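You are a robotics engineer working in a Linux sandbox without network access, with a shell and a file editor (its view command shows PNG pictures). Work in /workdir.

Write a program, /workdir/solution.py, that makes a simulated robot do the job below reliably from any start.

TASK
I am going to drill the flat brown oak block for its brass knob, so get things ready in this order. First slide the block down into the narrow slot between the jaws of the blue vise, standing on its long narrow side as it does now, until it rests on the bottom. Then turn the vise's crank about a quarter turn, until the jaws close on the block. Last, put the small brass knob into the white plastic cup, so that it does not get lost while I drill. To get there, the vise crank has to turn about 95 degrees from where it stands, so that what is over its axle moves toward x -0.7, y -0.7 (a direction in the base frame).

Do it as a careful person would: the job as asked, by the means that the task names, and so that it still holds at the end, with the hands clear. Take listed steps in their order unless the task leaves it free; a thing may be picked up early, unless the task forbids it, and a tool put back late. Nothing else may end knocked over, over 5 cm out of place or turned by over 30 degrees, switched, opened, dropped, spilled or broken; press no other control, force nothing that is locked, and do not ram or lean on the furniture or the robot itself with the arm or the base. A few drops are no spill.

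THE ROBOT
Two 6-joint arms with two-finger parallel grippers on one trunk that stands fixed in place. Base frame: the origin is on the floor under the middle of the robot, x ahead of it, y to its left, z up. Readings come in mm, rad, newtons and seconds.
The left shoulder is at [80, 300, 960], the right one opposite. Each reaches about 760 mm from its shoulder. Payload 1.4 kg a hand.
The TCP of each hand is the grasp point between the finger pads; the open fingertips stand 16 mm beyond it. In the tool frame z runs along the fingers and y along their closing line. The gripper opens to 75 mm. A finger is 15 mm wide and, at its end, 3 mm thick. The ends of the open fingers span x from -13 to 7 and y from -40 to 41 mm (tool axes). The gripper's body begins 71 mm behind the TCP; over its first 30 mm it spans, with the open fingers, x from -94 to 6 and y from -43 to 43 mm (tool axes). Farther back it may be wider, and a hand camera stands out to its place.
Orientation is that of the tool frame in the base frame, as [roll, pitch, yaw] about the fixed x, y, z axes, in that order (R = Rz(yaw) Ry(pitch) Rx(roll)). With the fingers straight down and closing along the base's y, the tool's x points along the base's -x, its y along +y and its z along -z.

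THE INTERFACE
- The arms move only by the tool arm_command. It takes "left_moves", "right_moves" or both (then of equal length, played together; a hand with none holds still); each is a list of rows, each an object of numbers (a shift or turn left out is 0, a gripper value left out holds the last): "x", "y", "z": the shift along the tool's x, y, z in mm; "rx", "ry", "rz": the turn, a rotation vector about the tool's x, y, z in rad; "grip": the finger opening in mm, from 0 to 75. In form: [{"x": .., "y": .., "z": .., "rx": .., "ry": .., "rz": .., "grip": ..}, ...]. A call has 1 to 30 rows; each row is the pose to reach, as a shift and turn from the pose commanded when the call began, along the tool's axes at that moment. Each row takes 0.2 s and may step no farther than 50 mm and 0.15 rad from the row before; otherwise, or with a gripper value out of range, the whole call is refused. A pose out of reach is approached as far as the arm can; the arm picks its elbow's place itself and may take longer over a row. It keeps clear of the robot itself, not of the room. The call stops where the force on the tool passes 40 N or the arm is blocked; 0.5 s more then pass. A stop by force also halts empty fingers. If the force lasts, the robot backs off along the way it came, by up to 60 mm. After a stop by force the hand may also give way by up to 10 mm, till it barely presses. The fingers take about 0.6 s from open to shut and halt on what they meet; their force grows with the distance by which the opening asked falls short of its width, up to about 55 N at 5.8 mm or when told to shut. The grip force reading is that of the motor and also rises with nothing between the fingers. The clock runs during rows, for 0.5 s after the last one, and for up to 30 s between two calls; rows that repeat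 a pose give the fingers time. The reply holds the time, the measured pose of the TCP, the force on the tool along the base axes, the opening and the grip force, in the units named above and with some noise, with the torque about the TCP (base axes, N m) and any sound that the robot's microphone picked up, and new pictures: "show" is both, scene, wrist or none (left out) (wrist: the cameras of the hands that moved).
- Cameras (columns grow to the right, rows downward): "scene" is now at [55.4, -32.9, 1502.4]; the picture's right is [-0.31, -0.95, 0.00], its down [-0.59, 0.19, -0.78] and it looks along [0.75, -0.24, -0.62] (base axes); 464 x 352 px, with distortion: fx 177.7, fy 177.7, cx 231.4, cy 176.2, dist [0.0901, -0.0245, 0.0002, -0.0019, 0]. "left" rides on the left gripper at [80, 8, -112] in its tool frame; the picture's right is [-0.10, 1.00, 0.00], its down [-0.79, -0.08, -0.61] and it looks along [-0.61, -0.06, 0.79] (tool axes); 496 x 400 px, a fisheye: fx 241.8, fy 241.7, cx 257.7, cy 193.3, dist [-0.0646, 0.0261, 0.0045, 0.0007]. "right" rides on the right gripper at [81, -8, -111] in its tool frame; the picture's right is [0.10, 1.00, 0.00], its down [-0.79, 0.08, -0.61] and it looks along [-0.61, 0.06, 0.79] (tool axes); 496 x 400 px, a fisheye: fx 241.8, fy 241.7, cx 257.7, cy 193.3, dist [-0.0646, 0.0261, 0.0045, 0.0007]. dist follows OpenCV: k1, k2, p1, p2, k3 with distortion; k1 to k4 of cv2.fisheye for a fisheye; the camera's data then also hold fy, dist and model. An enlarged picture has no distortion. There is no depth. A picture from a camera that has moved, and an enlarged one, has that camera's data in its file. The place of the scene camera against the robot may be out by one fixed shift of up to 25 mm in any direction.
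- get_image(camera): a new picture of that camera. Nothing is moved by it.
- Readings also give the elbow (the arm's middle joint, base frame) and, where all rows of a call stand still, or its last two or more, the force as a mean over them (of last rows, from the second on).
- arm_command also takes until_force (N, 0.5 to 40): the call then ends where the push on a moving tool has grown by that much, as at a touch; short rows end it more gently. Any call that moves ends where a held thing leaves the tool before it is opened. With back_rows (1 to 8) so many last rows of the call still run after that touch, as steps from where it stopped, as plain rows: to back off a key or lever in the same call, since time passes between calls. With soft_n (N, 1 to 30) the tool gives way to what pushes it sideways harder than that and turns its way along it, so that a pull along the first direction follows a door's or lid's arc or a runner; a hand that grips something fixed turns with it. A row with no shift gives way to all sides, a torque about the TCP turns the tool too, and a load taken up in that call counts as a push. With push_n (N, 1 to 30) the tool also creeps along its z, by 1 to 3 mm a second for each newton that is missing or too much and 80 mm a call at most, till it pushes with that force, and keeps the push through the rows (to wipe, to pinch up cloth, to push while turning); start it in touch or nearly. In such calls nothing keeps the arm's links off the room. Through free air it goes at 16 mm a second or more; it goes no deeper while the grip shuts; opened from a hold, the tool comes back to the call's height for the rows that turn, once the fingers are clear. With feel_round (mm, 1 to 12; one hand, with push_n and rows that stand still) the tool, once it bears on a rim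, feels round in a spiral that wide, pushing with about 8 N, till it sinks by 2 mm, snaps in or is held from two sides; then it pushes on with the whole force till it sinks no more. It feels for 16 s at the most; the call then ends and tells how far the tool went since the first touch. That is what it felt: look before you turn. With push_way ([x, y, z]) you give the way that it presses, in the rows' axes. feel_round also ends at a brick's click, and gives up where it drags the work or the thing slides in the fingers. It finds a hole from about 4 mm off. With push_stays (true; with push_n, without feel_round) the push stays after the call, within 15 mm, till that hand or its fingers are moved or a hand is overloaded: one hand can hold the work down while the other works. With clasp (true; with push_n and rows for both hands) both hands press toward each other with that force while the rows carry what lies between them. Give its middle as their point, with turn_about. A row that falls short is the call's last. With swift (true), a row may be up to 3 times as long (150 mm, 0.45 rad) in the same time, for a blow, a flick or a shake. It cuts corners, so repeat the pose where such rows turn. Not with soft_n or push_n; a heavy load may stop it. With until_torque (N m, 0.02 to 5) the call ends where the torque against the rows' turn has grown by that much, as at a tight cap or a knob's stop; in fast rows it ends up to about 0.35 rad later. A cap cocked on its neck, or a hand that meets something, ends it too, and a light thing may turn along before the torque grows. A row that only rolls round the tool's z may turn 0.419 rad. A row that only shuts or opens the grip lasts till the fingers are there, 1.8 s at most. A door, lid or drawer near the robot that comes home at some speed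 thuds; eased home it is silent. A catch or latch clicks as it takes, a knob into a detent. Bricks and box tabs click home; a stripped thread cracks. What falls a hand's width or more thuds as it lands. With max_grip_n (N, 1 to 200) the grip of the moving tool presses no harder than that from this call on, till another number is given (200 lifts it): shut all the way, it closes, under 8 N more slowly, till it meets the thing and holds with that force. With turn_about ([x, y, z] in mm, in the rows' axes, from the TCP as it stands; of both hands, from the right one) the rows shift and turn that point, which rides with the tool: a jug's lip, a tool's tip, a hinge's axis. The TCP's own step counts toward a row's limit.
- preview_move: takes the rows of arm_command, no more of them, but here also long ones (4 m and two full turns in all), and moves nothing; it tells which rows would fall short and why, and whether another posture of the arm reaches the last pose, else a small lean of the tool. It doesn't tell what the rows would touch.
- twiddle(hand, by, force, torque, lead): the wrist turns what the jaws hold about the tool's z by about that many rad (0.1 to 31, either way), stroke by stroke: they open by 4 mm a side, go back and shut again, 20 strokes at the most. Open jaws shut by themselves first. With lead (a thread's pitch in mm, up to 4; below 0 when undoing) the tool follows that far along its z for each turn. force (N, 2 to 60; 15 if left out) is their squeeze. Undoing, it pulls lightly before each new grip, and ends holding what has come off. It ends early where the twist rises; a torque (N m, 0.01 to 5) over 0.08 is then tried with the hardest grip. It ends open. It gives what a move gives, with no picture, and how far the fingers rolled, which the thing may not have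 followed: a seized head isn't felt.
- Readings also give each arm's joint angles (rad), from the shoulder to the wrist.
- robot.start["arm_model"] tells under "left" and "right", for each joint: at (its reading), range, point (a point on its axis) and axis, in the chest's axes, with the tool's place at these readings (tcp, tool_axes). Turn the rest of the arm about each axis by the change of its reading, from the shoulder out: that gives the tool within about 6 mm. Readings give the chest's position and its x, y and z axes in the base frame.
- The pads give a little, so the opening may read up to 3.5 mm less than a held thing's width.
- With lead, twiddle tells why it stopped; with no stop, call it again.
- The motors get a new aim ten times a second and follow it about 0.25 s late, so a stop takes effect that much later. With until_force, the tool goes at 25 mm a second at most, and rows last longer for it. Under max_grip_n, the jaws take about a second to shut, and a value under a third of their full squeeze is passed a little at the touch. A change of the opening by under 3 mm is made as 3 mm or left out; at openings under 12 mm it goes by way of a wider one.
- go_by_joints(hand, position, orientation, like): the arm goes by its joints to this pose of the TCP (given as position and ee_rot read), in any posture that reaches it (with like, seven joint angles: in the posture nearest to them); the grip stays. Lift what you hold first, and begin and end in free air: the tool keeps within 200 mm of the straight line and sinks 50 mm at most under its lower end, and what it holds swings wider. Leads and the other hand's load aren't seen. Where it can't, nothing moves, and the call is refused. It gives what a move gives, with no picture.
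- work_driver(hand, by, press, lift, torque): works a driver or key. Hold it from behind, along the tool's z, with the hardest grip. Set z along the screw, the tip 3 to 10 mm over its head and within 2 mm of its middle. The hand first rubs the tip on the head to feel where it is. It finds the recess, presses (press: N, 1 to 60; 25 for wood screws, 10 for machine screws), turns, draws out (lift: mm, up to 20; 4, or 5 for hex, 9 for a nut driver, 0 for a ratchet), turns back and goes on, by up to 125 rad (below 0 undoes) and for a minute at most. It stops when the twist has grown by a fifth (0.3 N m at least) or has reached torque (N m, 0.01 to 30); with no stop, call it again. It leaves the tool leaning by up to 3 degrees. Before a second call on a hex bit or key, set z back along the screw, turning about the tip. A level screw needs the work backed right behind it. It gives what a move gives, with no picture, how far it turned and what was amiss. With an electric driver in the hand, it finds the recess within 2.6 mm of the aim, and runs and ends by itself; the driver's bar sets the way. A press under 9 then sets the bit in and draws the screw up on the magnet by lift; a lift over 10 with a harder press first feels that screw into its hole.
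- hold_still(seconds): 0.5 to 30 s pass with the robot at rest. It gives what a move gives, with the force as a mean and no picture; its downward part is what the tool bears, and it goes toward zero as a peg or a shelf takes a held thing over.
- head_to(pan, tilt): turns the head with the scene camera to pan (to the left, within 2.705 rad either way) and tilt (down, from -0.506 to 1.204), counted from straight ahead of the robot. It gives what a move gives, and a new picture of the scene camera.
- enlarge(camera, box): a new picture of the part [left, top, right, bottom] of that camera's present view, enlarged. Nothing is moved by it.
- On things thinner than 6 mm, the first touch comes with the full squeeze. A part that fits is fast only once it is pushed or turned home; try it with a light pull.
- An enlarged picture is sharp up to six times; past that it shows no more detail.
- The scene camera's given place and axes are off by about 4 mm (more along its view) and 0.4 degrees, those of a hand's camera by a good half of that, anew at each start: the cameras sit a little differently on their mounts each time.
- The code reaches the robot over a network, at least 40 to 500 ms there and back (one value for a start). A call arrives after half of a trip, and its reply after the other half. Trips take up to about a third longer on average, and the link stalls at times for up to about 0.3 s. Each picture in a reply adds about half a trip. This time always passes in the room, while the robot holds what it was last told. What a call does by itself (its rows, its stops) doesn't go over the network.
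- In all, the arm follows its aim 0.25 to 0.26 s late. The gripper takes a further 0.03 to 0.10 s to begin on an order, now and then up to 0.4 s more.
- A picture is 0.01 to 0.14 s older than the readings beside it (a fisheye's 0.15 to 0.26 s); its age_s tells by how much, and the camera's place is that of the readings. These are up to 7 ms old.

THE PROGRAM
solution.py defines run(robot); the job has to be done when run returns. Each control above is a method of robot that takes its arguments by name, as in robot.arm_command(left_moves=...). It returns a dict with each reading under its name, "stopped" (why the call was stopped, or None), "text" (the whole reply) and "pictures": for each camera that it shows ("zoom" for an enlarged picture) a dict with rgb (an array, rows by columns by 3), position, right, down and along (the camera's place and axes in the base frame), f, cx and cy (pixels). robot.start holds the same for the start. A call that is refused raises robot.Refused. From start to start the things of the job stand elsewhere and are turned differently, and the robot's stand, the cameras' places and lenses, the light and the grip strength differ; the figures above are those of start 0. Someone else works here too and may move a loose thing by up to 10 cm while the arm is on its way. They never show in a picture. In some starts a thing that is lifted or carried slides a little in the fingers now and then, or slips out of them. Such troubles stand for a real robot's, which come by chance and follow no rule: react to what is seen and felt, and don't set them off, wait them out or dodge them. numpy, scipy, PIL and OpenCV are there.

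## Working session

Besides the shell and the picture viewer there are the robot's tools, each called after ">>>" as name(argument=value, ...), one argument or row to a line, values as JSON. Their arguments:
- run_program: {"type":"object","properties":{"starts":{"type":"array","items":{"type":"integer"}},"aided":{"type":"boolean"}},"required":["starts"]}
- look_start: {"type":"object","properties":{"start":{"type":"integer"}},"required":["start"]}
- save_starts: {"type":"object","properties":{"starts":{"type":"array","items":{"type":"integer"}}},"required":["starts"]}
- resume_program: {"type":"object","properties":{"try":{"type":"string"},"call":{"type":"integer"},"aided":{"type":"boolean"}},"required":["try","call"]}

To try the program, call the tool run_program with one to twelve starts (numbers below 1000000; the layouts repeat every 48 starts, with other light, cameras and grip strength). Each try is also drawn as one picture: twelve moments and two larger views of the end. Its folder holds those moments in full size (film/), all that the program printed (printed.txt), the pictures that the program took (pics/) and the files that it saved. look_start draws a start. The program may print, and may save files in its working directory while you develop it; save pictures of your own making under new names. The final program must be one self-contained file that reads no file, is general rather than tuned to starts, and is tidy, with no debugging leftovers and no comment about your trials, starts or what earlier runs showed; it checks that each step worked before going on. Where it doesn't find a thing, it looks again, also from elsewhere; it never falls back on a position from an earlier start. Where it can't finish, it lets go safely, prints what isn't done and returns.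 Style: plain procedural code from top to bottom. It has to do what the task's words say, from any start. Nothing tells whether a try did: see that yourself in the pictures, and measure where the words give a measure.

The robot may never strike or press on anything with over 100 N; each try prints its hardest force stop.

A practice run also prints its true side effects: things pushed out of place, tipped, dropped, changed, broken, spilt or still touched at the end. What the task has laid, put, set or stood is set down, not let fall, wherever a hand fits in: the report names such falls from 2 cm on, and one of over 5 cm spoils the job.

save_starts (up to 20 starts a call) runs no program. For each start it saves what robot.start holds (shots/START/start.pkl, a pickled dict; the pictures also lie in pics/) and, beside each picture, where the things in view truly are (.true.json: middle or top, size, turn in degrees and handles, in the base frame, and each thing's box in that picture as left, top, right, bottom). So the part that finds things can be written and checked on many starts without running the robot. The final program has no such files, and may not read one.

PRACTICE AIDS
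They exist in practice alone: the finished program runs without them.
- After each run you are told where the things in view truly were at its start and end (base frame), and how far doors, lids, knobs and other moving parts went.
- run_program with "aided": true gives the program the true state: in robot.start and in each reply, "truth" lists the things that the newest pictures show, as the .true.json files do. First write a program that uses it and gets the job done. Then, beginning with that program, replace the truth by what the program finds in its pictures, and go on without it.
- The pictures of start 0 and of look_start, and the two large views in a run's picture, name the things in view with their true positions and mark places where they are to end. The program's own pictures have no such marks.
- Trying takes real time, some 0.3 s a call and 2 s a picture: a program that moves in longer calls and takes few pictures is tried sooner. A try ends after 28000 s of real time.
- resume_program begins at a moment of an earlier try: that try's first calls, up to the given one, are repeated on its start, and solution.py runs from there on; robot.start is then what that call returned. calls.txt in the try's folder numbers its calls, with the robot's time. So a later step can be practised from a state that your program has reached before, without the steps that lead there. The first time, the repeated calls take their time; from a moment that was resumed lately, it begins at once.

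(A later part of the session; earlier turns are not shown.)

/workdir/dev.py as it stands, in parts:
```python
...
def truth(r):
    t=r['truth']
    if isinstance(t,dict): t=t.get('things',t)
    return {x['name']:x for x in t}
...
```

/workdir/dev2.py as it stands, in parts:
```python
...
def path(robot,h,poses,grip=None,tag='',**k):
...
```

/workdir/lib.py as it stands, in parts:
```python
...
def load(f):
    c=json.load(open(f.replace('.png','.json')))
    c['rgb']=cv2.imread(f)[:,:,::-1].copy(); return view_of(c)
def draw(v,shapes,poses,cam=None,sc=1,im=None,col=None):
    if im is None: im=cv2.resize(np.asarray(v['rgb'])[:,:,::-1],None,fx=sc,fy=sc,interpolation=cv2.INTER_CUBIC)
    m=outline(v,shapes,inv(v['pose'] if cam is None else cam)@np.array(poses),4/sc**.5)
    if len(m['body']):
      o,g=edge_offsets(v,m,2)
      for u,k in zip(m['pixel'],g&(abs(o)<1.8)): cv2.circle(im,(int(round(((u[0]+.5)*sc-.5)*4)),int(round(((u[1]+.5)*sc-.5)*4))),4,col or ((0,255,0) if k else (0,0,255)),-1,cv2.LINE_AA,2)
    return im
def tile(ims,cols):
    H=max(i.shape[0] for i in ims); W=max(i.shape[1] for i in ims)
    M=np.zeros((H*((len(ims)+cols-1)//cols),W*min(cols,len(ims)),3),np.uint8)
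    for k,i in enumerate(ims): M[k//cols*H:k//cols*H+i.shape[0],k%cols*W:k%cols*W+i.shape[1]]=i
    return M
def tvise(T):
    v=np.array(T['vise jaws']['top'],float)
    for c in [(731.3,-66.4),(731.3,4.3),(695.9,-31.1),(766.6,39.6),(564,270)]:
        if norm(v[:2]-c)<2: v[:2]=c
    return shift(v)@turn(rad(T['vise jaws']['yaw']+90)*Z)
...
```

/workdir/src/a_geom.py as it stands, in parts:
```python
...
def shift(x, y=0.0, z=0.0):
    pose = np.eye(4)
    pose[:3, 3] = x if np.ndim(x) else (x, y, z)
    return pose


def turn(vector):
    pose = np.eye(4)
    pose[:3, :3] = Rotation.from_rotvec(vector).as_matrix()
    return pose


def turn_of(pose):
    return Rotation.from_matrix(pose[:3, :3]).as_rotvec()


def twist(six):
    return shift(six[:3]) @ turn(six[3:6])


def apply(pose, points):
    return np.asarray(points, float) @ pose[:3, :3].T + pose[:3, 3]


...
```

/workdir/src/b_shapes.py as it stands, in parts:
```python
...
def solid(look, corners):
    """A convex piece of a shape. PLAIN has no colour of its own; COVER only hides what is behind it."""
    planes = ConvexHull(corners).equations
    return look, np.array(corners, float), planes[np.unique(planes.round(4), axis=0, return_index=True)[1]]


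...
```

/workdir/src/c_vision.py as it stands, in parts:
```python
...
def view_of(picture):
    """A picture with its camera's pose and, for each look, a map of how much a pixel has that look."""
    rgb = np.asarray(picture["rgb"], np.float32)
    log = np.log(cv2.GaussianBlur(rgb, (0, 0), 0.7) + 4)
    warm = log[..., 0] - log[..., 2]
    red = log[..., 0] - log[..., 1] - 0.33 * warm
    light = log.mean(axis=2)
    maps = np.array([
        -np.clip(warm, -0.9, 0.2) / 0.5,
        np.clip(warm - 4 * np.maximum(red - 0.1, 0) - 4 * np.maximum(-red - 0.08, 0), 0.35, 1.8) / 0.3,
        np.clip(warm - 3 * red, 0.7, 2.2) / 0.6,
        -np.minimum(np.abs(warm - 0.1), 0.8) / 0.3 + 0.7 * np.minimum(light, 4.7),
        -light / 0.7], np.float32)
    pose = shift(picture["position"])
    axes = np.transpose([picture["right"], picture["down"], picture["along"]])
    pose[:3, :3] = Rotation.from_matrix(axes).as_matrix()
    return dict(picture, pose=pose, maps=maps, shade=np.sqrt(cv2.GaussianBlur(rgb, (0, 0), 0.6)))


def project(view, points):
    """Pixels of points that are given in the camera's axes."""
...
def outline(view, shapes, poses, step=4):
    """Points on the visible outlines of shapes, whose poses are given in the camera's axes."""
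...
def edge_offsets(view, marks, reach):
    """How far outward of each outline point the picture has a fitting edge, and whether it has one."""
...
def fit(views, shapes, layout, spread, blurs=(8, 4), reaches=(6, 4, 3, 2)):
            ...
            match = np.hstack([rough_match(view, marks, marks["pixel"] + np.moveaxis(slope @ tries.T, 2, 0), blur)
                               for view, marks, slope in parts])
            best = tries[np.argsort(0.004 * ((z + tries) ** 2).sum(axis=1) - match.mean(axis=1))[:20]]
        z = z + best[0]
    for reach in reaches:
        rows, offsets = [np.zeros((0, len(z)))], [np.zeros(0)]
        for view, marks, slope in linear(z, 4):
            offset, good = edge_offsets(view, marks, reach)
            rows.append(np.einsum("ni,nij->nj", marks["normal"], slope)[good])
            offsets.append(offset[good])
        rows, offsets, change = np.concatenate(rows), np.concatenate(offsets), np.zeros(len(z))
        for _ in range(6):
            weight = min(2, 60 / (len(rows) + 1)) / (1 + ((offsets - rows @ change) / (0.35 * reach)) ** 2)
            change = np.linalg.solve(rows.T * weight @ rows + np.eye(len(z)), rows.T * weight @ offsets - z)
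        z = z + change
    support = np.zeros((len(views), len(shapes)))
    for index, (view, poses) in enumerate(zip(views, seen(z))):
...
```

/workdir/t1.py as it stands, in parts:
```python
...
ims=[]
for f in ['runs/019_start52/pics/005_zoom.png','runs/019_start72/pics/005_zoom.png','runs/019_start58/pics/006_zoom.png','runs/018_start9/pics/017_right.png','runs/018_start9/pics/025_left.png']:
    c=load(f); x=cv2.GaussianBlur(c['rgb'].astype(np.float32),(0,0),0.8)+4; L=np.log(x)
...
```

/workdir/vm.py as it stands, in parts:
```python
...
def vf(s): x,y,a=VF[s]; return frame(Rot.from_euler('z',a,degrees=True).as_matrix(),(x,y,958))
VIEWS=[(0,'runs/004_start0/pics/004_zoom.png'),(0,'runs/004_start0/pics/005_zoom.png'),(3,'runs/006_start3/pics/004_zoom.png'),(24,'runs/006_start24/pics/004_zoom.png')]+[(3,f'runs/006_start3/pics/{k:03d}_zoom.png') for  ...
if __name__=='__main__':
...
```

View /workdir/pics/m.png

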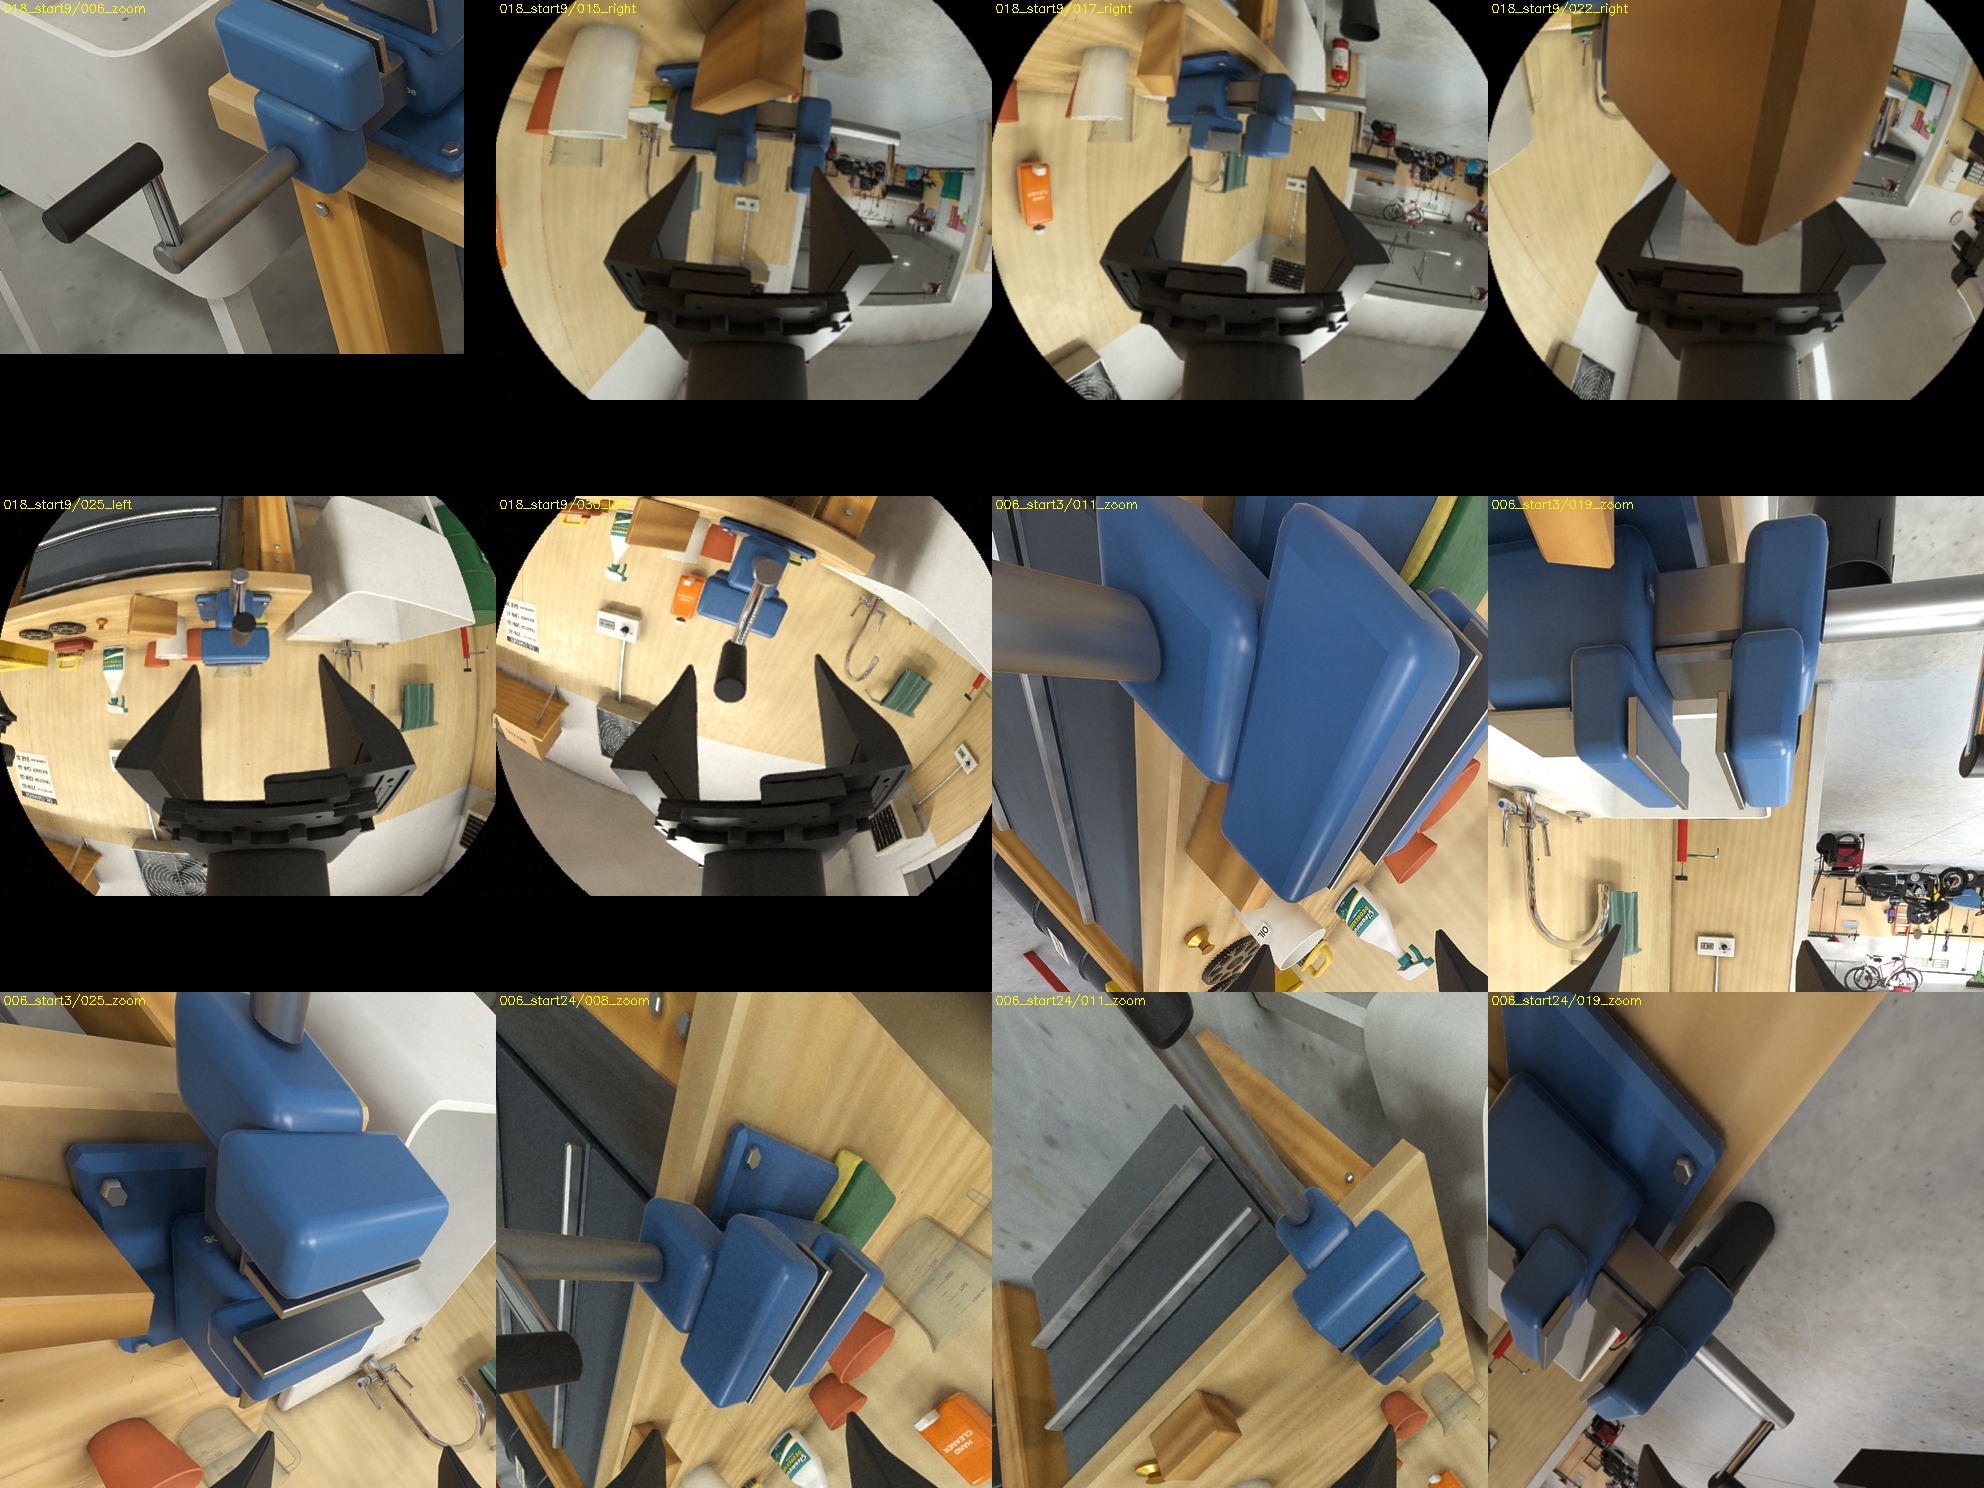

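```bash
cd /workdir && cat > vfit2.py <<'E'
from lib import *
import pickle,os
P0=dict(pl_out=25,pl_w=50,pl_z0=31,pl_z1=60,
 mj0=-58,mj1=-26,j_w=50,j_z0=10,j_z1=59,j_r=7,
 lo0=-68,lo1=-32,lo_w=29,lo_z0=-55,lo_z1=16,lo_r=7,
 fj0=26,fj1=57,
 bd0=23,bd1=128,bd_w=33,bd_z0=-75,bd_z1=19,bd_r=9,
 bs0=2,bs1=151,bs_w=70,bs_z1=-68,bs_r=4,
 an0=60,an1=120,an_w=30,an_z0=21,an_z1=28,
 bar_w=18,bar_z0=-45,bar_z1=-8,sh_w=22,sh_z0=-4,
 sp_r=11,sp0=-170,h0=-230,h1=-164,h_r=11,arm=-162,arm_r=6,rad=75)
AX=shift(0,0,-28)@turn(np.pi/2*Y)
def shape(p):
    B=lambda l,x0,x1,w,z0,z1,r=0,rd=True:box(l,(x0,-w,z0),(x1,w,z1),r,rd)
    return [B(BLUE,p['mj0'],p['mj1'],p['j_w'],p['j_z0'],p['j_z1'],p['j_r']),B(BLUE,p['fj0'],p['fj1'],p['j_w'],p['j_z0'],p['j_z1'],p['j_r']),
     B(BLUE,p['lo0'],p['lo1'],p['lo_w'],p['lo_z0'],p['lo_z1'],p['lo_r']),B(BLUE,p['bd0'],p['bd1'],p['bd_w'],p['bd_z0'],p['bd_z1'],p['bd_r']),
     B(BLUE,p['bs0'],p['bs1'],p['bs_w'],-78,p['bs_z1'],p['bs_r'],False),
     B(PLAIN,-p['pl_out'],-21,p['pl_w'],p['pl_z0'],p['pl_z1']),B(PLAIN,21,p['pl_out'],p['pl_w'],p['pl_z0'],p['pl_z1']),
     B(PLAIN,p['an0'],p['an1'],p['an_w'],p['an_z0'],p['an_z1']),B(PLAIN,-40,30,p['bar_w'],p['bar_z0'],p['bar_z1']),B(PLAIN,-30,30,p['sh_w'],p['sh_z0'],0),
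     rod(PLAIN,[(p['sp0'],p['sp_r']),(p['lo0'],p['sp_r'])],AX),rod(BLACK,[(p['h0'],p['h_r']),(p['h1'],p['h_r'])],shift(0,0,p['rad'])@AX),rod(PLAIN,[(-28,p['arm_r']),(40,p['arm_r'])],shift(p['arm'],0,0))]
V0=lambda x,y,a:shift(x,y,958)@turn(rad(a)*Z)
VF={0:V0(731.3,-66.4,-45),3:V0(695.9,-31.1,-45),24:V0(564,270,0),9:V0(731.3,4.3,-45)}
VIEWS=[(VF[0],'runs/004_start0/pics/004_zoom.png'),(VF[0],'runs/004_start0/pics/005_zoom.png'),(VF[3],'runs/006_start3/pics/004_zoom.png'),(VF[24],'runs/006_start24/pics/004_zoom.png')]+[(VF[3],f'runs/006_start3/pics/{k:03d}_zoom.png') for k in (11,19,25)]+[(VF[24],f'runs/006_start24/pics/{k:03d}_zoom.png') for k in (8,11,15,19,26)]
VIEWS+=[(VF[9],'runs/018_start9/pics/'+k+'.png') for k in ('006_zoom','017_right','019_right','025_left','028_left','030_left')]
VIEWS+=[(tvise(json.load(open(f'runs/019_start{s}/truth.json'))),f'runs/019_start{s}/pics/004_zoom.png') for s in (48,49,50,51,52,72)]
C=[load(f) for _,f in VIEWS]
p=dict(P0)
if os.path.exists('vfit2.pkl'):
    p_,cams=pickle.load(open('vfit2.pkl','rb')); p.update(p_)
else: cams=None
S=shape(p)
if cams is None or 'again' in sys.argv:
  cams=[]
  for (V,f),c in zip(VIEWS,C):
    scene=c['position'][2]>1400; c0=inv(V)@c['pose']; piv=c0@shift(0,0,0 if scene else -50)
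    lay=lambda x:([shift(x[:3])@piv@turn(x[3:])@inv(piv)@c0],[np.eye(4)])
    t=time.time(); x,s=fit([c],[S],lay,[12]*3+[.007 if scene else .06]*3,blurs=(16,8,4) if c['f']>300 and not scene else (8,4)); cams.append(lay(x)[0][0]); print(f[5:],x[:3],np.degrees(x[3:]),'%.2f'%s[0,0],'%.2fs'%(time.time()-t))
keys=[k for k in p if k not in()]
for it,reach in enumerate((8,6,6,5,4,4,3,3,2.5,2,2)):
    S=shape(p); dS=[shape({**p,k:p[k]+.2}) for k in keys]; K=len(keys); A=[];b=[]
    for i,c in enumerate(C):
        T=inv(cams[i]); m=outline(c,[S],[T]); o,g=edge_offsets(c,m,reach); P=m['point'][g]; n=m['normal'][g]; o=o[g]
        J=np.stack([(project(c,apply(T,P+.01*e))-project(c,apply(T,P)))/.01 for e in np.eye(3)],2); N=np.einsum('ni,nij->nj',n,J)
        own=np.argmin([np.abs((P@h[:,:3].T+h[:,3]).max(1)) for _,_,h in S],0); sg=np.array([-1 if l==PLAIN else 1 for l,_,_ in S])[own]
        a=np.zeros((len(P),K+6*len(C)))
        for k in range(K):
            for j in range(len(S)):
                if dS[k][j][1].shape!=S[j][1].shape or np.abs(dS[k][j][1]-S[j][1]).max()>0:
                    w=own==j; M=N[w]*sg[w,None]; a[w,k]=sg[w]*((M@dS[k][j][1].T).max(1)-(M@S[j][1].T).max(1))/.2
        a[:,K+6*i:K+6*i+3]=N; a[:,K+6*i+3:K+6*i+6]=np.cross(P,N)*.01; A.append(a); b.append(o)
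    A=np.vstack(A); b=np.concatenate(b); x=np.zeros(A.shape[1]); lam=np.r_[np.full(K,2.),np.full(6*len(C),.02)]; pri=np.r_[[P0[k]-p[k] for k in keys],np.zeros(6*len(C))]
    stiff=np.zeros(len(x)); stiff[:K]=.3
    for k in ('pl_w','rad','pl_z1'): stiff[keys.index(k)]=300
    for _ in range(8):
        w=1/(1+((b-A@x)/(.3*reach))**2); x=np.linalg.solve(A.T*w@A+np.diag(lam+stiff),A.T*w@b+stiff*pri)
    for k,d in zip(keys,x): p[k]+=d
    for i in range(len(C)): cams[i]=inv(twist(x[K+6*i:][:6]*[1,1,1,.01,.01,.01]))@cams[i]
    print(len(b),np.median(np.abs(b-A@x)).round(2),end='; ')
print({k:round(float(v),1) for k,v in p.items()}); pickle.dump((p,cams),open('vfit2.pkl','wb'))
S=shape(p); ims=[draw(c,[S],[np.eye(4)],cam) for c,cam in zip(C,cams)]
cv2.imwrite('pics/m.png',cv2.resize(tile([ims[i] for i in (4,5,6,7,9,10,12,13,14,15,16,18)],4),None,fx=.8,fy=.8,interpolation=cv2.INTER_AREA))
E
rm -f vfit2.pkl; time python3 vfit2.py
```

```text
004_start0/pics/004_zoom.png [-3.2 11.5 -8.1] [-0.4 -0.1  0.1] 0.79 0.12s
004_start0/pics/005_zoom.png [-1.2 12.1 -8.6] [-0.5 -0.1  0.1] 0.71 0.16s
006_start3/pics/004_zoom.png [-12.4   0.8 -11. ] [-0.3  0.2 -0.2] 0.65 0.15s
006_start24/pics/004_zoom.png [ 18.9  -1.1 -16.4] [-0.2 -0.3 -0. ] 0.68 0.15s
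006_start3/pics/011_zoom.png [-12.3   1.2 -24.6] [-0.7  1.9 -1.6] 0.64 0.14s
006_start3/pics/019_zoom.png [-1.8  8.5  0.6] [ 1.7  0.4 -3. ] 0.67 0.13s
006_start3/pics/025_zoom.png [ 1.9  6.8 -9. ] [ 0.   0.2 -4. ] 0.57 0.15s
006_start24/pics/008_zoom.png [  0.6 -12.3 -10.7] [1.1 0.6 1.1] 0.60 0.17s
006_start24/pics/011_zoom.png [ 9.1 -0.2 -9.1] [0.6 0.3 0.6] 0.76 0.11s
006_start24/pics/015_zoom.png [ -1.3 -10.9  -9.4] [-0.2  0.6  0.7] 0.61 0.13s
006_start24/pics/019_zoom.png [ -0.7   2.7 -23.4] [3.5 1.9 4. ] 0.69 0.14s
006_start24/pics/026_zoom.png [4.4 7.  2.5] [ 3.4  2.2 -2.1] 0.67 0.16s
018_start9/pics/006_zoom.png [  7.8   7.3 -11.6] [ 0.2  0.6 -0.3] 0.64 0.13s
018_start9/pics/017_right.png [-9.2  6.5  0.9] [-2.  -0.5 -0.9] 0.70 0.10s
018_start9/pics/019_right.png [-2.5  2.5 17.4] [ 2.2  0.7 -1.1] 0.65 0.10s
018_start9/pics/025_left.png [ 15.9   3.4 -13. ] [ 4.  -0.2 -2.9] 0.61 0.10s
018_start9/pics/028_left.png [  3.2   4.  -10.4] [ 3.3  1.6 -3.3] 0.79 0.12s
018_start9/pics/030_left.png [ 3.9  1.3 -7.9] [ 3.3  3.7 -2.3] 0.80 0.12s
019_start48/pics/004_zoom.png [ 16.9  14.4 -14.9] [-0.3  0.  -0. ] 0.74 0.12s
019_start49/pics/004_zoom.png [14.6 10.8 -9.4] [-0. -0. -0.] 0.71 0.12s
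019_start50/pics/004_zoom.png [ 10.1   3.4 -16.5] [-0.3  0.1 -0. ] 0.75 0.12s
019_start51/pics/004_zoom.png [ -1.6  17.5 -13.5] [-0.3 -0.2  0. ] 0.73 0.13s
019_start52/pics/004_zoom.png [ 14.7  10.7 -13.3] [-0.2  0.2  0.1] 0.73 0.13s
019_start72/pics/004_zoom.png [  8.   -6.6 -16.5] [-0.2  0.2 -0.1] 0.74 0.14s
6279 0.43; 6413 0.33; 6353 0.33; 6308 0.31; 6286 0.28; 6290 0.28; 6258 0.25; 6242 0.24; 6215 0.23; 6190 0.21; 6188 0.2; {'pl_out': 26.5, 'pl_w': 50.1, 'pl_z0': 32.6, 'pl_z1': 60.0, 'mj0': -62.6, 'mj1': -24.6, 'j_w': 54.4, 'j_z0': 7.8, 'j_z1': 61.5, 'j_r': 6.8, 'lo0': -70.6, 'lo1': -28.0, 'lo_w': 29.7, 'lo_z0': -57.4, 'lo_z1': 12.0, 'lo_r': 9.8, 'fj0': 24.8, 'fj1': 58.4, 'bd0': 24.8, 'bd1': 131.6, 'bd_w': 34.1, 'bd_z0': -75.0, 'bd_z1': 21.0, 'bd_r': 9.1, 'bs0': -0.4, 'bs1': 150.6, 'bs_w': 74.2, 'bs_z1': -63.5, 'bs_r': 4.6, 'an0': 60.0, 'an1': 120.0, 'an_w': 29.7, 'an_z0': 24.8, 'an_z1': 28.0, 'bar_w': 18.0, 'bar_z0': -44.9, 'bar_z1': -8.0, 'sh_w': 21.9, 'sh_z0': -4.4, 'sp_r': 10.9, 'sp0': -170.5, 'h0': -225.6, 'h1': -162.2, 'h_r': 10.6, 'arm': -163.9, 'arm_r': 6.3, 'rad': 75.0}
real	0m14.471s
user	0m16.796s
sys	0m0.709s
```

View /workdir/pics/m.png

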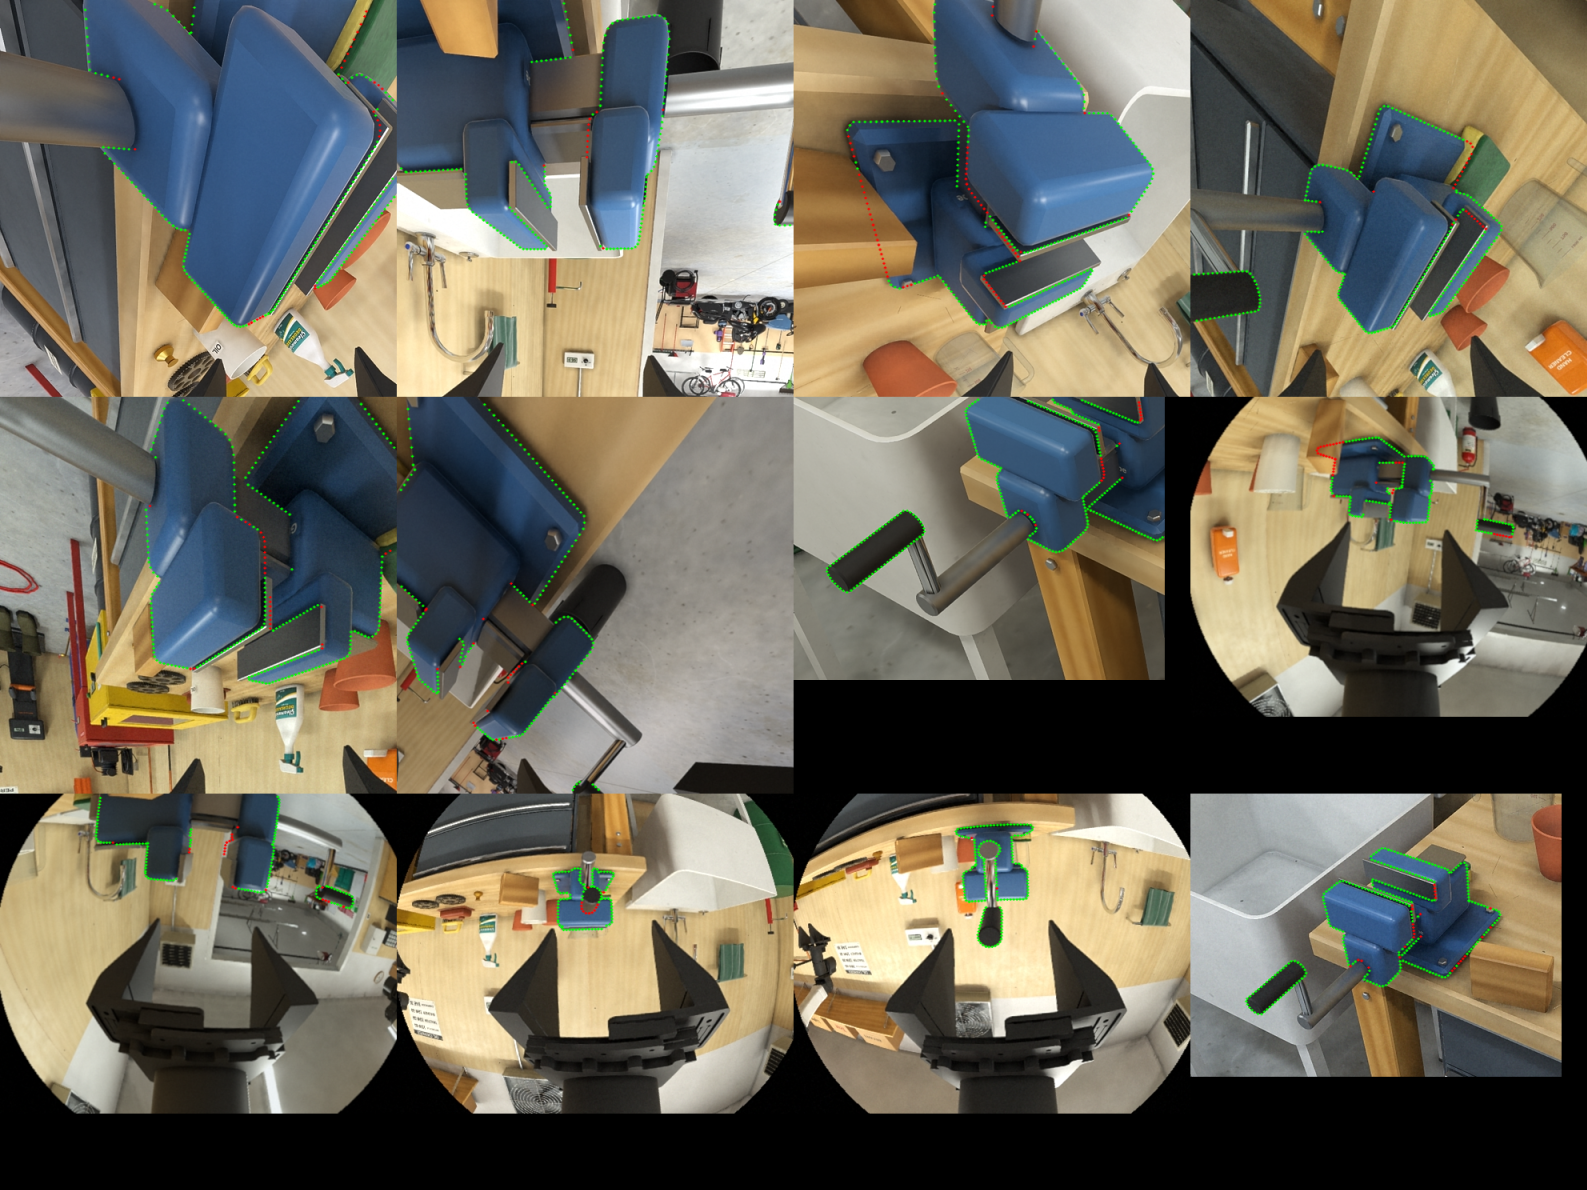

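```bash
cd /workdir && python3 - <<'E'
s=open('vfit2.py').read()
head=s[:s.index("VIEWS+=[(tvise")]
open('vfit3.py','w').write(head+'''
P0.update(ch=3,cup_r0=35,cup_r1=42,cup_h=100,k_r0=13,k_r1=16,k_z1=3,k_z2=7,k_rn=6.5,k_z3=15,k_z4=21,k_rt=10,k_z5=24,k_h=27)
def others(p):
    return [[box(OAK,(-50,-15,-37.5),(50,15,37.5),p['ch'],False)],
      [rod(BRASS,[(0,p['k_r0']),(p['k_z1'],p['k_r1']),(p['k_z2'],p['k_r1']),(p['k_z3'],p['k_rn'])]),rod(BRASS,[(p['k_z3'],p['k_rn']),(p['k_z4'],p['k_rn'])]),rod(BRASS,[(p['k_z4'],p['k_rn']),(p['k_z5'],p['k_rt']),(p['k_h'],p['k_rt'])])],
      [rod(WHITE,[(0,p['cup_r0']),(p['cup_h'],p['cup_r1'])])]]
allshapes=lambda p:[shape(p)]+others(p)
p_,cams=pickle.load(open('vfit2.pkl','rb')); p={**P0,**p_}; cams=cams[:len(VIEWS)]
OBS=[(i,load(f),[np.eye(4)]) for i,(V,f) in enumerate(VIEWS) if i not in (15,)]; PRI={}
S=allshapes(p)
for s in (48,49,50,51,52,53,54,55,56,58,59,72):
    T=json.load(open(f'runs/019_start{s}/truth.json')); V=inv(tvise(T)); b=T['oak block']; g=lambda k:V@shift(*T[k]['centre'][:2],880)
    poses=[np.eye(4),V@shift(*b['centre'][:2],917.5)@turn(rad(b['yaw'])*Z),g('cabinet knob'),g('oil measuring cup')]
    C=[load(f'runs/019_start{s}/pics/00{k}_zoom.png') for k in (4,6,7,8)]; c0=V@C[0]['pose']
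    lay=lambda x:([shift(x[:3])@c0@turn(x[3:])]*4,poses); x,su=fit(C,S,lay,[12]*3+[.005]*3); PRI[len(cams)]=c0
    OBS+=[(len(cams),c,poses) for c in C]; cams.append(lay(x)[0][0])
keys=list(p)
for it,reach in enumerate((6,5,4,4,3,3,3,2.5,2.5,2,2,2)):
    S=allshapes(p); dS=[allshapes({**p,k:p[k]+.2}) for k in keys]; K=len(keys); D=K+6*len(cams); A=[];b=[]
    for i,c,poses in OBS:
      mm=outline(c,S[:len(poses)],inv(cams[i])@np.array(poses))
      if not len(mm['body']): continue
      oo,gg=edge_offsets(c,mm,reach)
      for bd,pose in enumerate(poses):
        g=gg&(mm['body']==bd); P=mm['point'][g]; n=mm['normal'][g]; o=oo[g]; T=inv(cams[i])@pose
        if not len(P): continue
        J=np.stack([(project(c,apply(T,P+.01*e))-project(c,apply(T,P)))/.01 for e in np.eye(3)],2); N=np.einsum('ni,nij->nj',n,J)
        own=np.argmin([np.abs((P@h[:,:3].T+h[:,3]).max(1)) for _,_,h in S[bd]],0); sg=np.array([-1 if l==PLAIN else 1 for l,_,_ in S[bd]])[own]
        a=np.zeros((len(P),D))
        for k in range(K):
            for j,(_,v0,_) in enumerate(S[bd]):
                v1=dS[k][bd][j][1]
                if v1.shape!=v0.shape or np.abs(v1-v0).max()>0:
                    w=own==j; M=N[w]*sg[w,None]; a[w,k]=sg[w]*((M@v1.T).max(1)-(M@v0.T).max(1))/.2
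        N=N@pose[:3,:3].T; a[:,K+6*i:K+6*i+3]=N; a[:,K+6*i+3:K+6*i+6]=np.cross(apply(pose,P),N)*.01; A.append(a); b.append(o)
    A=np.vstack(A); b=np.concatenate(b); x=np.zeros(D); lam=np.r_[np.full(K,2.),np.full(6*len(cams),.02)]; pri=np.r_[[P0[k]-p[k] for k in keys],np.zeros(6*len(cams))]
    stiff=np.zeros(D); stiff[:K]=.3
    for k in ('rad','cup_h','k_h'): stiff[keys.index(k)]=300
    for _ in range(8):
        w=1/(1+((b-A@x)/(.3*reach))**2); x=np.linalg.solve(A.T*w@A+np.diag(lam+stiff),A.T*w@b+stiff*pri)
    for k,d in zip(keys,x): p[k]+=d
    for i in range(len(cams)): cams[i]=inv(twist(x[K+6*i:][:6]*[1,1,1,.01,.01,.01]))@cams[i]
    print(len(b),np.median(np.abs(b-A@x)).round(2),end='; ')
print({k:round(float(v),1) for k,v in p.items()}); pickle.dump((p,cams),open('vfit3.pkl','wb'))
for i,c0 in PRI.items(): print(cams[i][:3,3]-c0[:3,3],np.degrees(turn_of(cams[i]@inv(c0))),end='; ')
S=allshapes(p); ims=[draw(c,S[:len(ps)],ps,cams[i]) for i,c,ps in OBS]
cv2.imwrite('pics/m.png',cv2.resize(tile([ims[i] for i in (4,5,6,17,18,19)],3),None,fx=.9,fy=.9,interpolation=cv2.INTER_AREA))
''')
E
time python3 vfit3.py
```

```text
16806 0.29; 17007 0.25; 16979 0.24; 16961 0.24; 16903 0.23; 16905 0.23; 16881 0.22; 16834 0.22; 16819 0.21; 16793 0.21; 16761 0.21; 16794 0.21; {'pl_out': 26.1, 'pl_w': 54.8, 'pl_z0': 34.1, 'pl_z1': 61.6, 'mj0': -60.7, 'mj1': -22.3, 'j_w': 54.8, 'j_z0': 7.2, 'j_z1': 61.7, 'j_r': 8.0, 'lo0': -68.6, 'lo1': -25.9, 'lo_w': 29.7, 'lo_z0': -57.6, 'lo_z1': 12.0, 'lo_r': 10.0, 'fj0': 26.6, 'fj1': 60.3, 'bd0': 26.9, 'bd1': 133.0, 'bd_w': 34.1, 'bd_z0': -75.0, 'bd_z1': 21.1, 'bd_r': 9.1, 'bs0': -2.1, 'bs1': 155.3, 'bs_w': 74.2, 'bs_z1': -62.6, 'bs_r': 8.9, 'an0': 60.0, 'an1': 120.9, 'an_w': 29.8, 'an_z0': 24.5, 'an_z1': 28.0, 'bar_w': 18.2, 'bar_z0': -45.1,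 'bar_z1': -8.0, 'sh_w': 21.9, 'sh_z0': -5.0, 'sp_r': 10.8, 'sp0': -170.4, 'h0': -223.1, 'h1': -159.9, 'h_r': 10.6, 'arm': -163.1, 'arm_r': 6.2, 'rad': 75.0, 'ch': 1.8, 'cup_r0': 36.1, 'cup_r1': 42.2, 'cup_h': 100.0, 'k_r0': 14.3, 'k_r1': 15.7, 'k_z1': 3.5, 'k_z2': 9.4, 'k_rn': 6.5, 'k_z3': 15.0, 'k_z4': 21.0, 'k_rt': 9.9, 'k_z5': 27.2, 'k_h': 27.0}
[11.6 10.3 -5.9] [-0.5  0.1  0.1]; [ 19.6  10.1 -10.2] [0.1 0.1 0. ]; [  7.  -10.7  -8.4] [-0.   0.2  0.5]; [-10.6   2.   -7.6] [0.5 0.1 0.2]; [ 1.8  9.4 -1.6] [-0.3 -0.1 -0.5]; [-6.9 -6.3 -8.8] [-0.1  0.2  0.4]; [  5.4 -16.4  -0.8] [ 0.1 -0.1 -0.1]; [-12.6  -5.6  -6.1] [-0.2  0.3 -0.2]; [-17.6  -4.6  -7.6] [ 0.1 -0.   0.1]; [ -7.7 -13.5  -6.3] [-0.2  0.1 -0.1]; [ -8.   -5.5 -10.5] [-0.1 -0.3 -0.2]; [ -6.6 -15.4  -2.2] [-0.3 -0.   0. ]; 
real	0m31.358s
user	0m35.868s
sys	0m1.478s
```

View /workdir/pics/m.png

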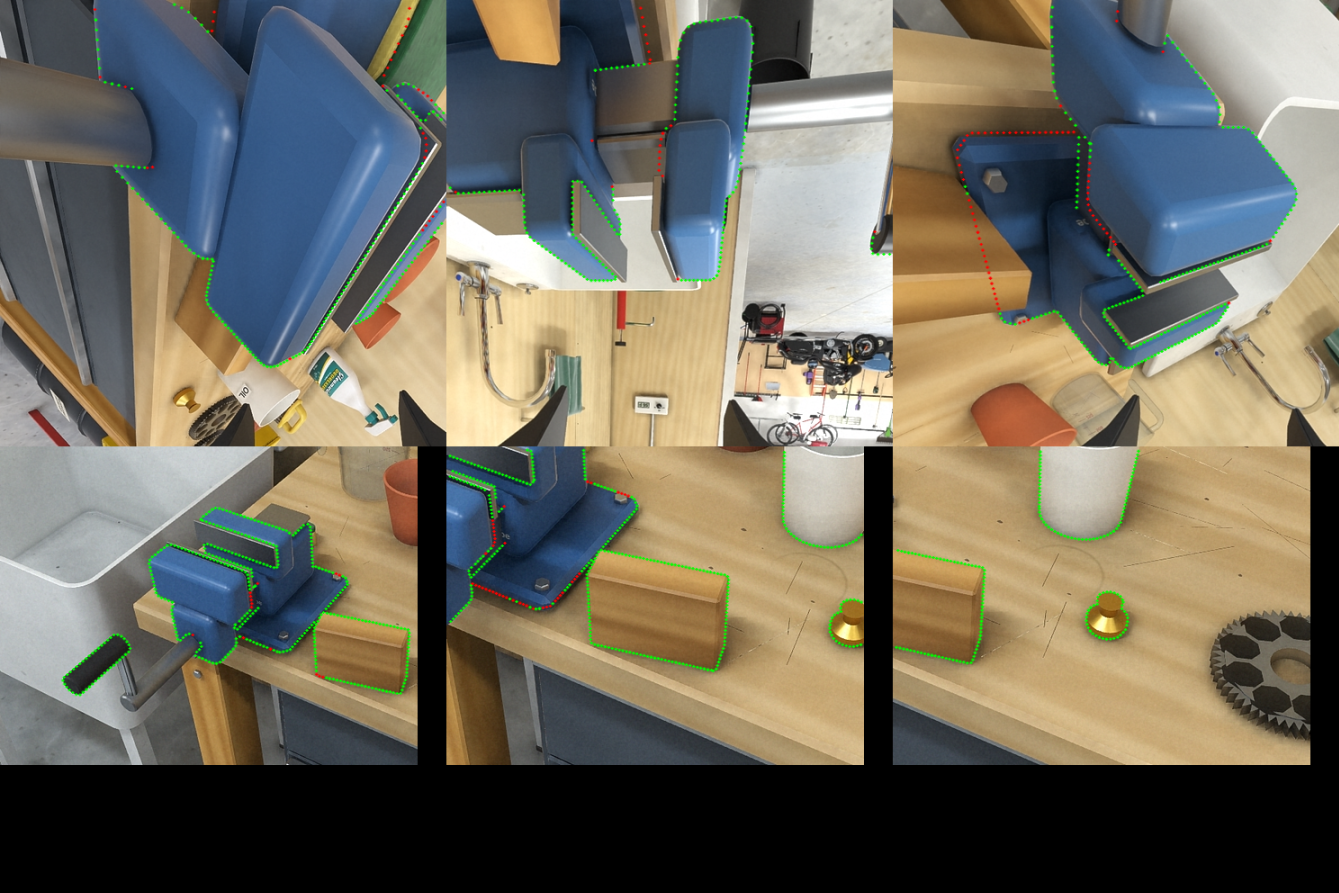

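```bash
cd /workdir && python3 - <<'E'
s=open('vfit3.py').read()
s=s.replace("B(BLUE,p['bs0'],p['bs1'],p['bs_w'],-78,p['bs_z1'],p['bs_r'],False)","solid(BLUE,[(x,y,z) for z,d in((p['bs_zb'],0),(p['bs_z0'],0),(p['bs_z1'],p['bs_r'])) for x in(p['bs0']+d,p['bs1']-d) for y in(d-p['bs_w'],p['bs_w']-d)])")
s=s.replace("B(PLAIN,-p['pl_out'],-21,p['pl_w'],p['pl_z0'],p['pl_z1']),B(PLAIN,21,p['pl_out'],p['pl_w'],p['pl_z0'],p['pl_z1'])","B(7,p['mp0'],p['mp1'],p['pl_w'],p['pl_z0'],p['pl_z1']),B(7,p['fp0'],p['fp1'],p['pl_w'],p['pl_z0'],p['pl_z1'])")
s=s.replace("B(PLAIN,p['an0']","B(7,p['an0']").replace("B(PLAIN,-40","B(7,-40").replace("B(PLAIN,-30","B(7,-30").replace("rod(PLAIN,","rod(7,")
s=s.replace("p_,cams=pickle.load(open('vfit2.pkl','rb')); p={**P0,**p_};","P0.update(mp0=-23,mp1=-19,fp0=23,fp1=27,bs_z0=-70,bs_zb=-78,pl_w=55,pl_z1=62); p_,cams=pickle.load(open('vfit3.pkl','rb')); p={**P0,**p_,'bs_r':4,'bs0':2,'bs1':152,'bs_z1':-66};")
s=s.replace("C=[load(f'runs/019","S=[[(PLAIN if l==7 else l,a,b) for l,a,b in x] for x in S]; C=[load(f'runs/019")
s=s.replace("keys=list(p)","""src=open('src/c_vision.py').read(); src=src[src.index('def edge_offsets'):src.index('def fit')].replace('[marks["look"], rows]','[np.minimum(marks["look"],4), rows]').replace('    sharp =','    fall[marks["look"]==7]=.7\\n    sharp =').replace('> 0.45','* (b>.25)> 0.45'); exec(src); import lib; lib.edge_offsets=edge_offsets
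keys=list(p)""").replace("pickle.dump((p,cams),open('vfit3.pkl'","pickle.dump((p,cams),open('vfit4.pkl'").replace("(4,5,6,17,18,19)","(5,6,9,10,14,17)")
open('vfit4.py','w').write(s)
E
time python3 vfit4.py
```

```text
19661 0.32; 19817 0.31; 19000 0.27; 18924 0.26; 18844 0.24; 18861 0.24; 18842 0.24; 18830 0.23; 18813 0.23; 18801 0.22; 18789 0.22; 18783 0.22; {'pl_out': 25.2, 'pl_w': 55.1, 'pl_z0': 33.5, 'pl_z1': 56.6, 'mj0': -60.2, 'mj1': -22.0, 'j_w': 54.6, 'j_z0': 7.3, 'j_z1': 61.0, 'j_r': 7.2, 'lo0': -68.3, 'lo1': -25.8, 'lo_w': 29.6, 'lo_z0': -57.5, 'lo_z1': 11.6, 'lo_r': 9.8, 'fj0': 27.3, 'fj1': 60.5, 'bd0': 27.5, 'bd1': 133.3, 'bd_w': 34.0, 'bd_z0': -74.5, 'bd_z1': 20.7, 'bd_r': 9.2, 'bs0': -1.1, 'bs1': 149.0, 'bs_w': 73.5, 'bs_z1': -63.0, 'bs_r': 2.4, 'an0': 60.0, 'an1': 134.5, 'an_w': 28.6, 'an_z0': 23.2, 'an_z1': 28.5, 'bar_w': 18.0, 'bar_z0': -45.5, 'bar_z1': -8.0, 'sh_w': 18.9, 'sh_z0': -7.9, 'sp_r': 10.9, 'sp0': -172.8, 'h0': -222.9, 'h1': -159.8, 'h_r': 10.6, 'arm': -164.1, 'arm_r': 5.8, 'rad': 74.9, 'ch': 1.8, 'cup_r0': 36.1, 'cup_r1': 42.2, 'cup_h': 100.0, 'k_r0': 14.3, 'k_r1': 15.7, 'k_z1': 3.5, 'k_z2': 9.3, 'k_rn': 6.5, 'k_z3': 15.0, 'k_z4': 21.0, 'k_rt': 9.9, 'k_z5': 27.2, 'k_h': 27.0, 'mp0': -25.2, 'mp1': -21.6, 'fp0': 21.7, 'fp1': 25.5, 'bs_z0': -70.1, 'bs_zb': -70.2}
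[11.7 10.3 -6.2] [-0.5  0.1  0.1]; [ 19.8  10.1 -10.4] [ 0.1  0.1 -0. ]; [  7.3 -10.8  -8.7] [-0.   0.2  0.5]; [-10.1   1.9  -7.7] [0.6 0.1 0.2]; [ 2.3  9.4 -1.4] [-0.3 -0.  -0.5]; [-6.6 -6.5 -9.1] [-0.1  0.2  0.4]; [  5.7 -16.3  -0.8] [ 0.1 -0.1 -0.1]; [-12.4  -5.7  -6.2] [-0.2  0.3 -0.1]; [-17.5  -4.5  -7.7] [ 0.2 -0.   0.1]; [ -7.7 -13.1  -6.7] [-0.2  0.1 -0.1]; [ -7.9  -5.3 -10.7] [-0.1 -0.3 -0.2]; [ -6.3 -15.2  -2.1] [-0.3 -0.   0. ]; 
real	0m31.303s
user	0m36.334s
sys	0m1.499s
```

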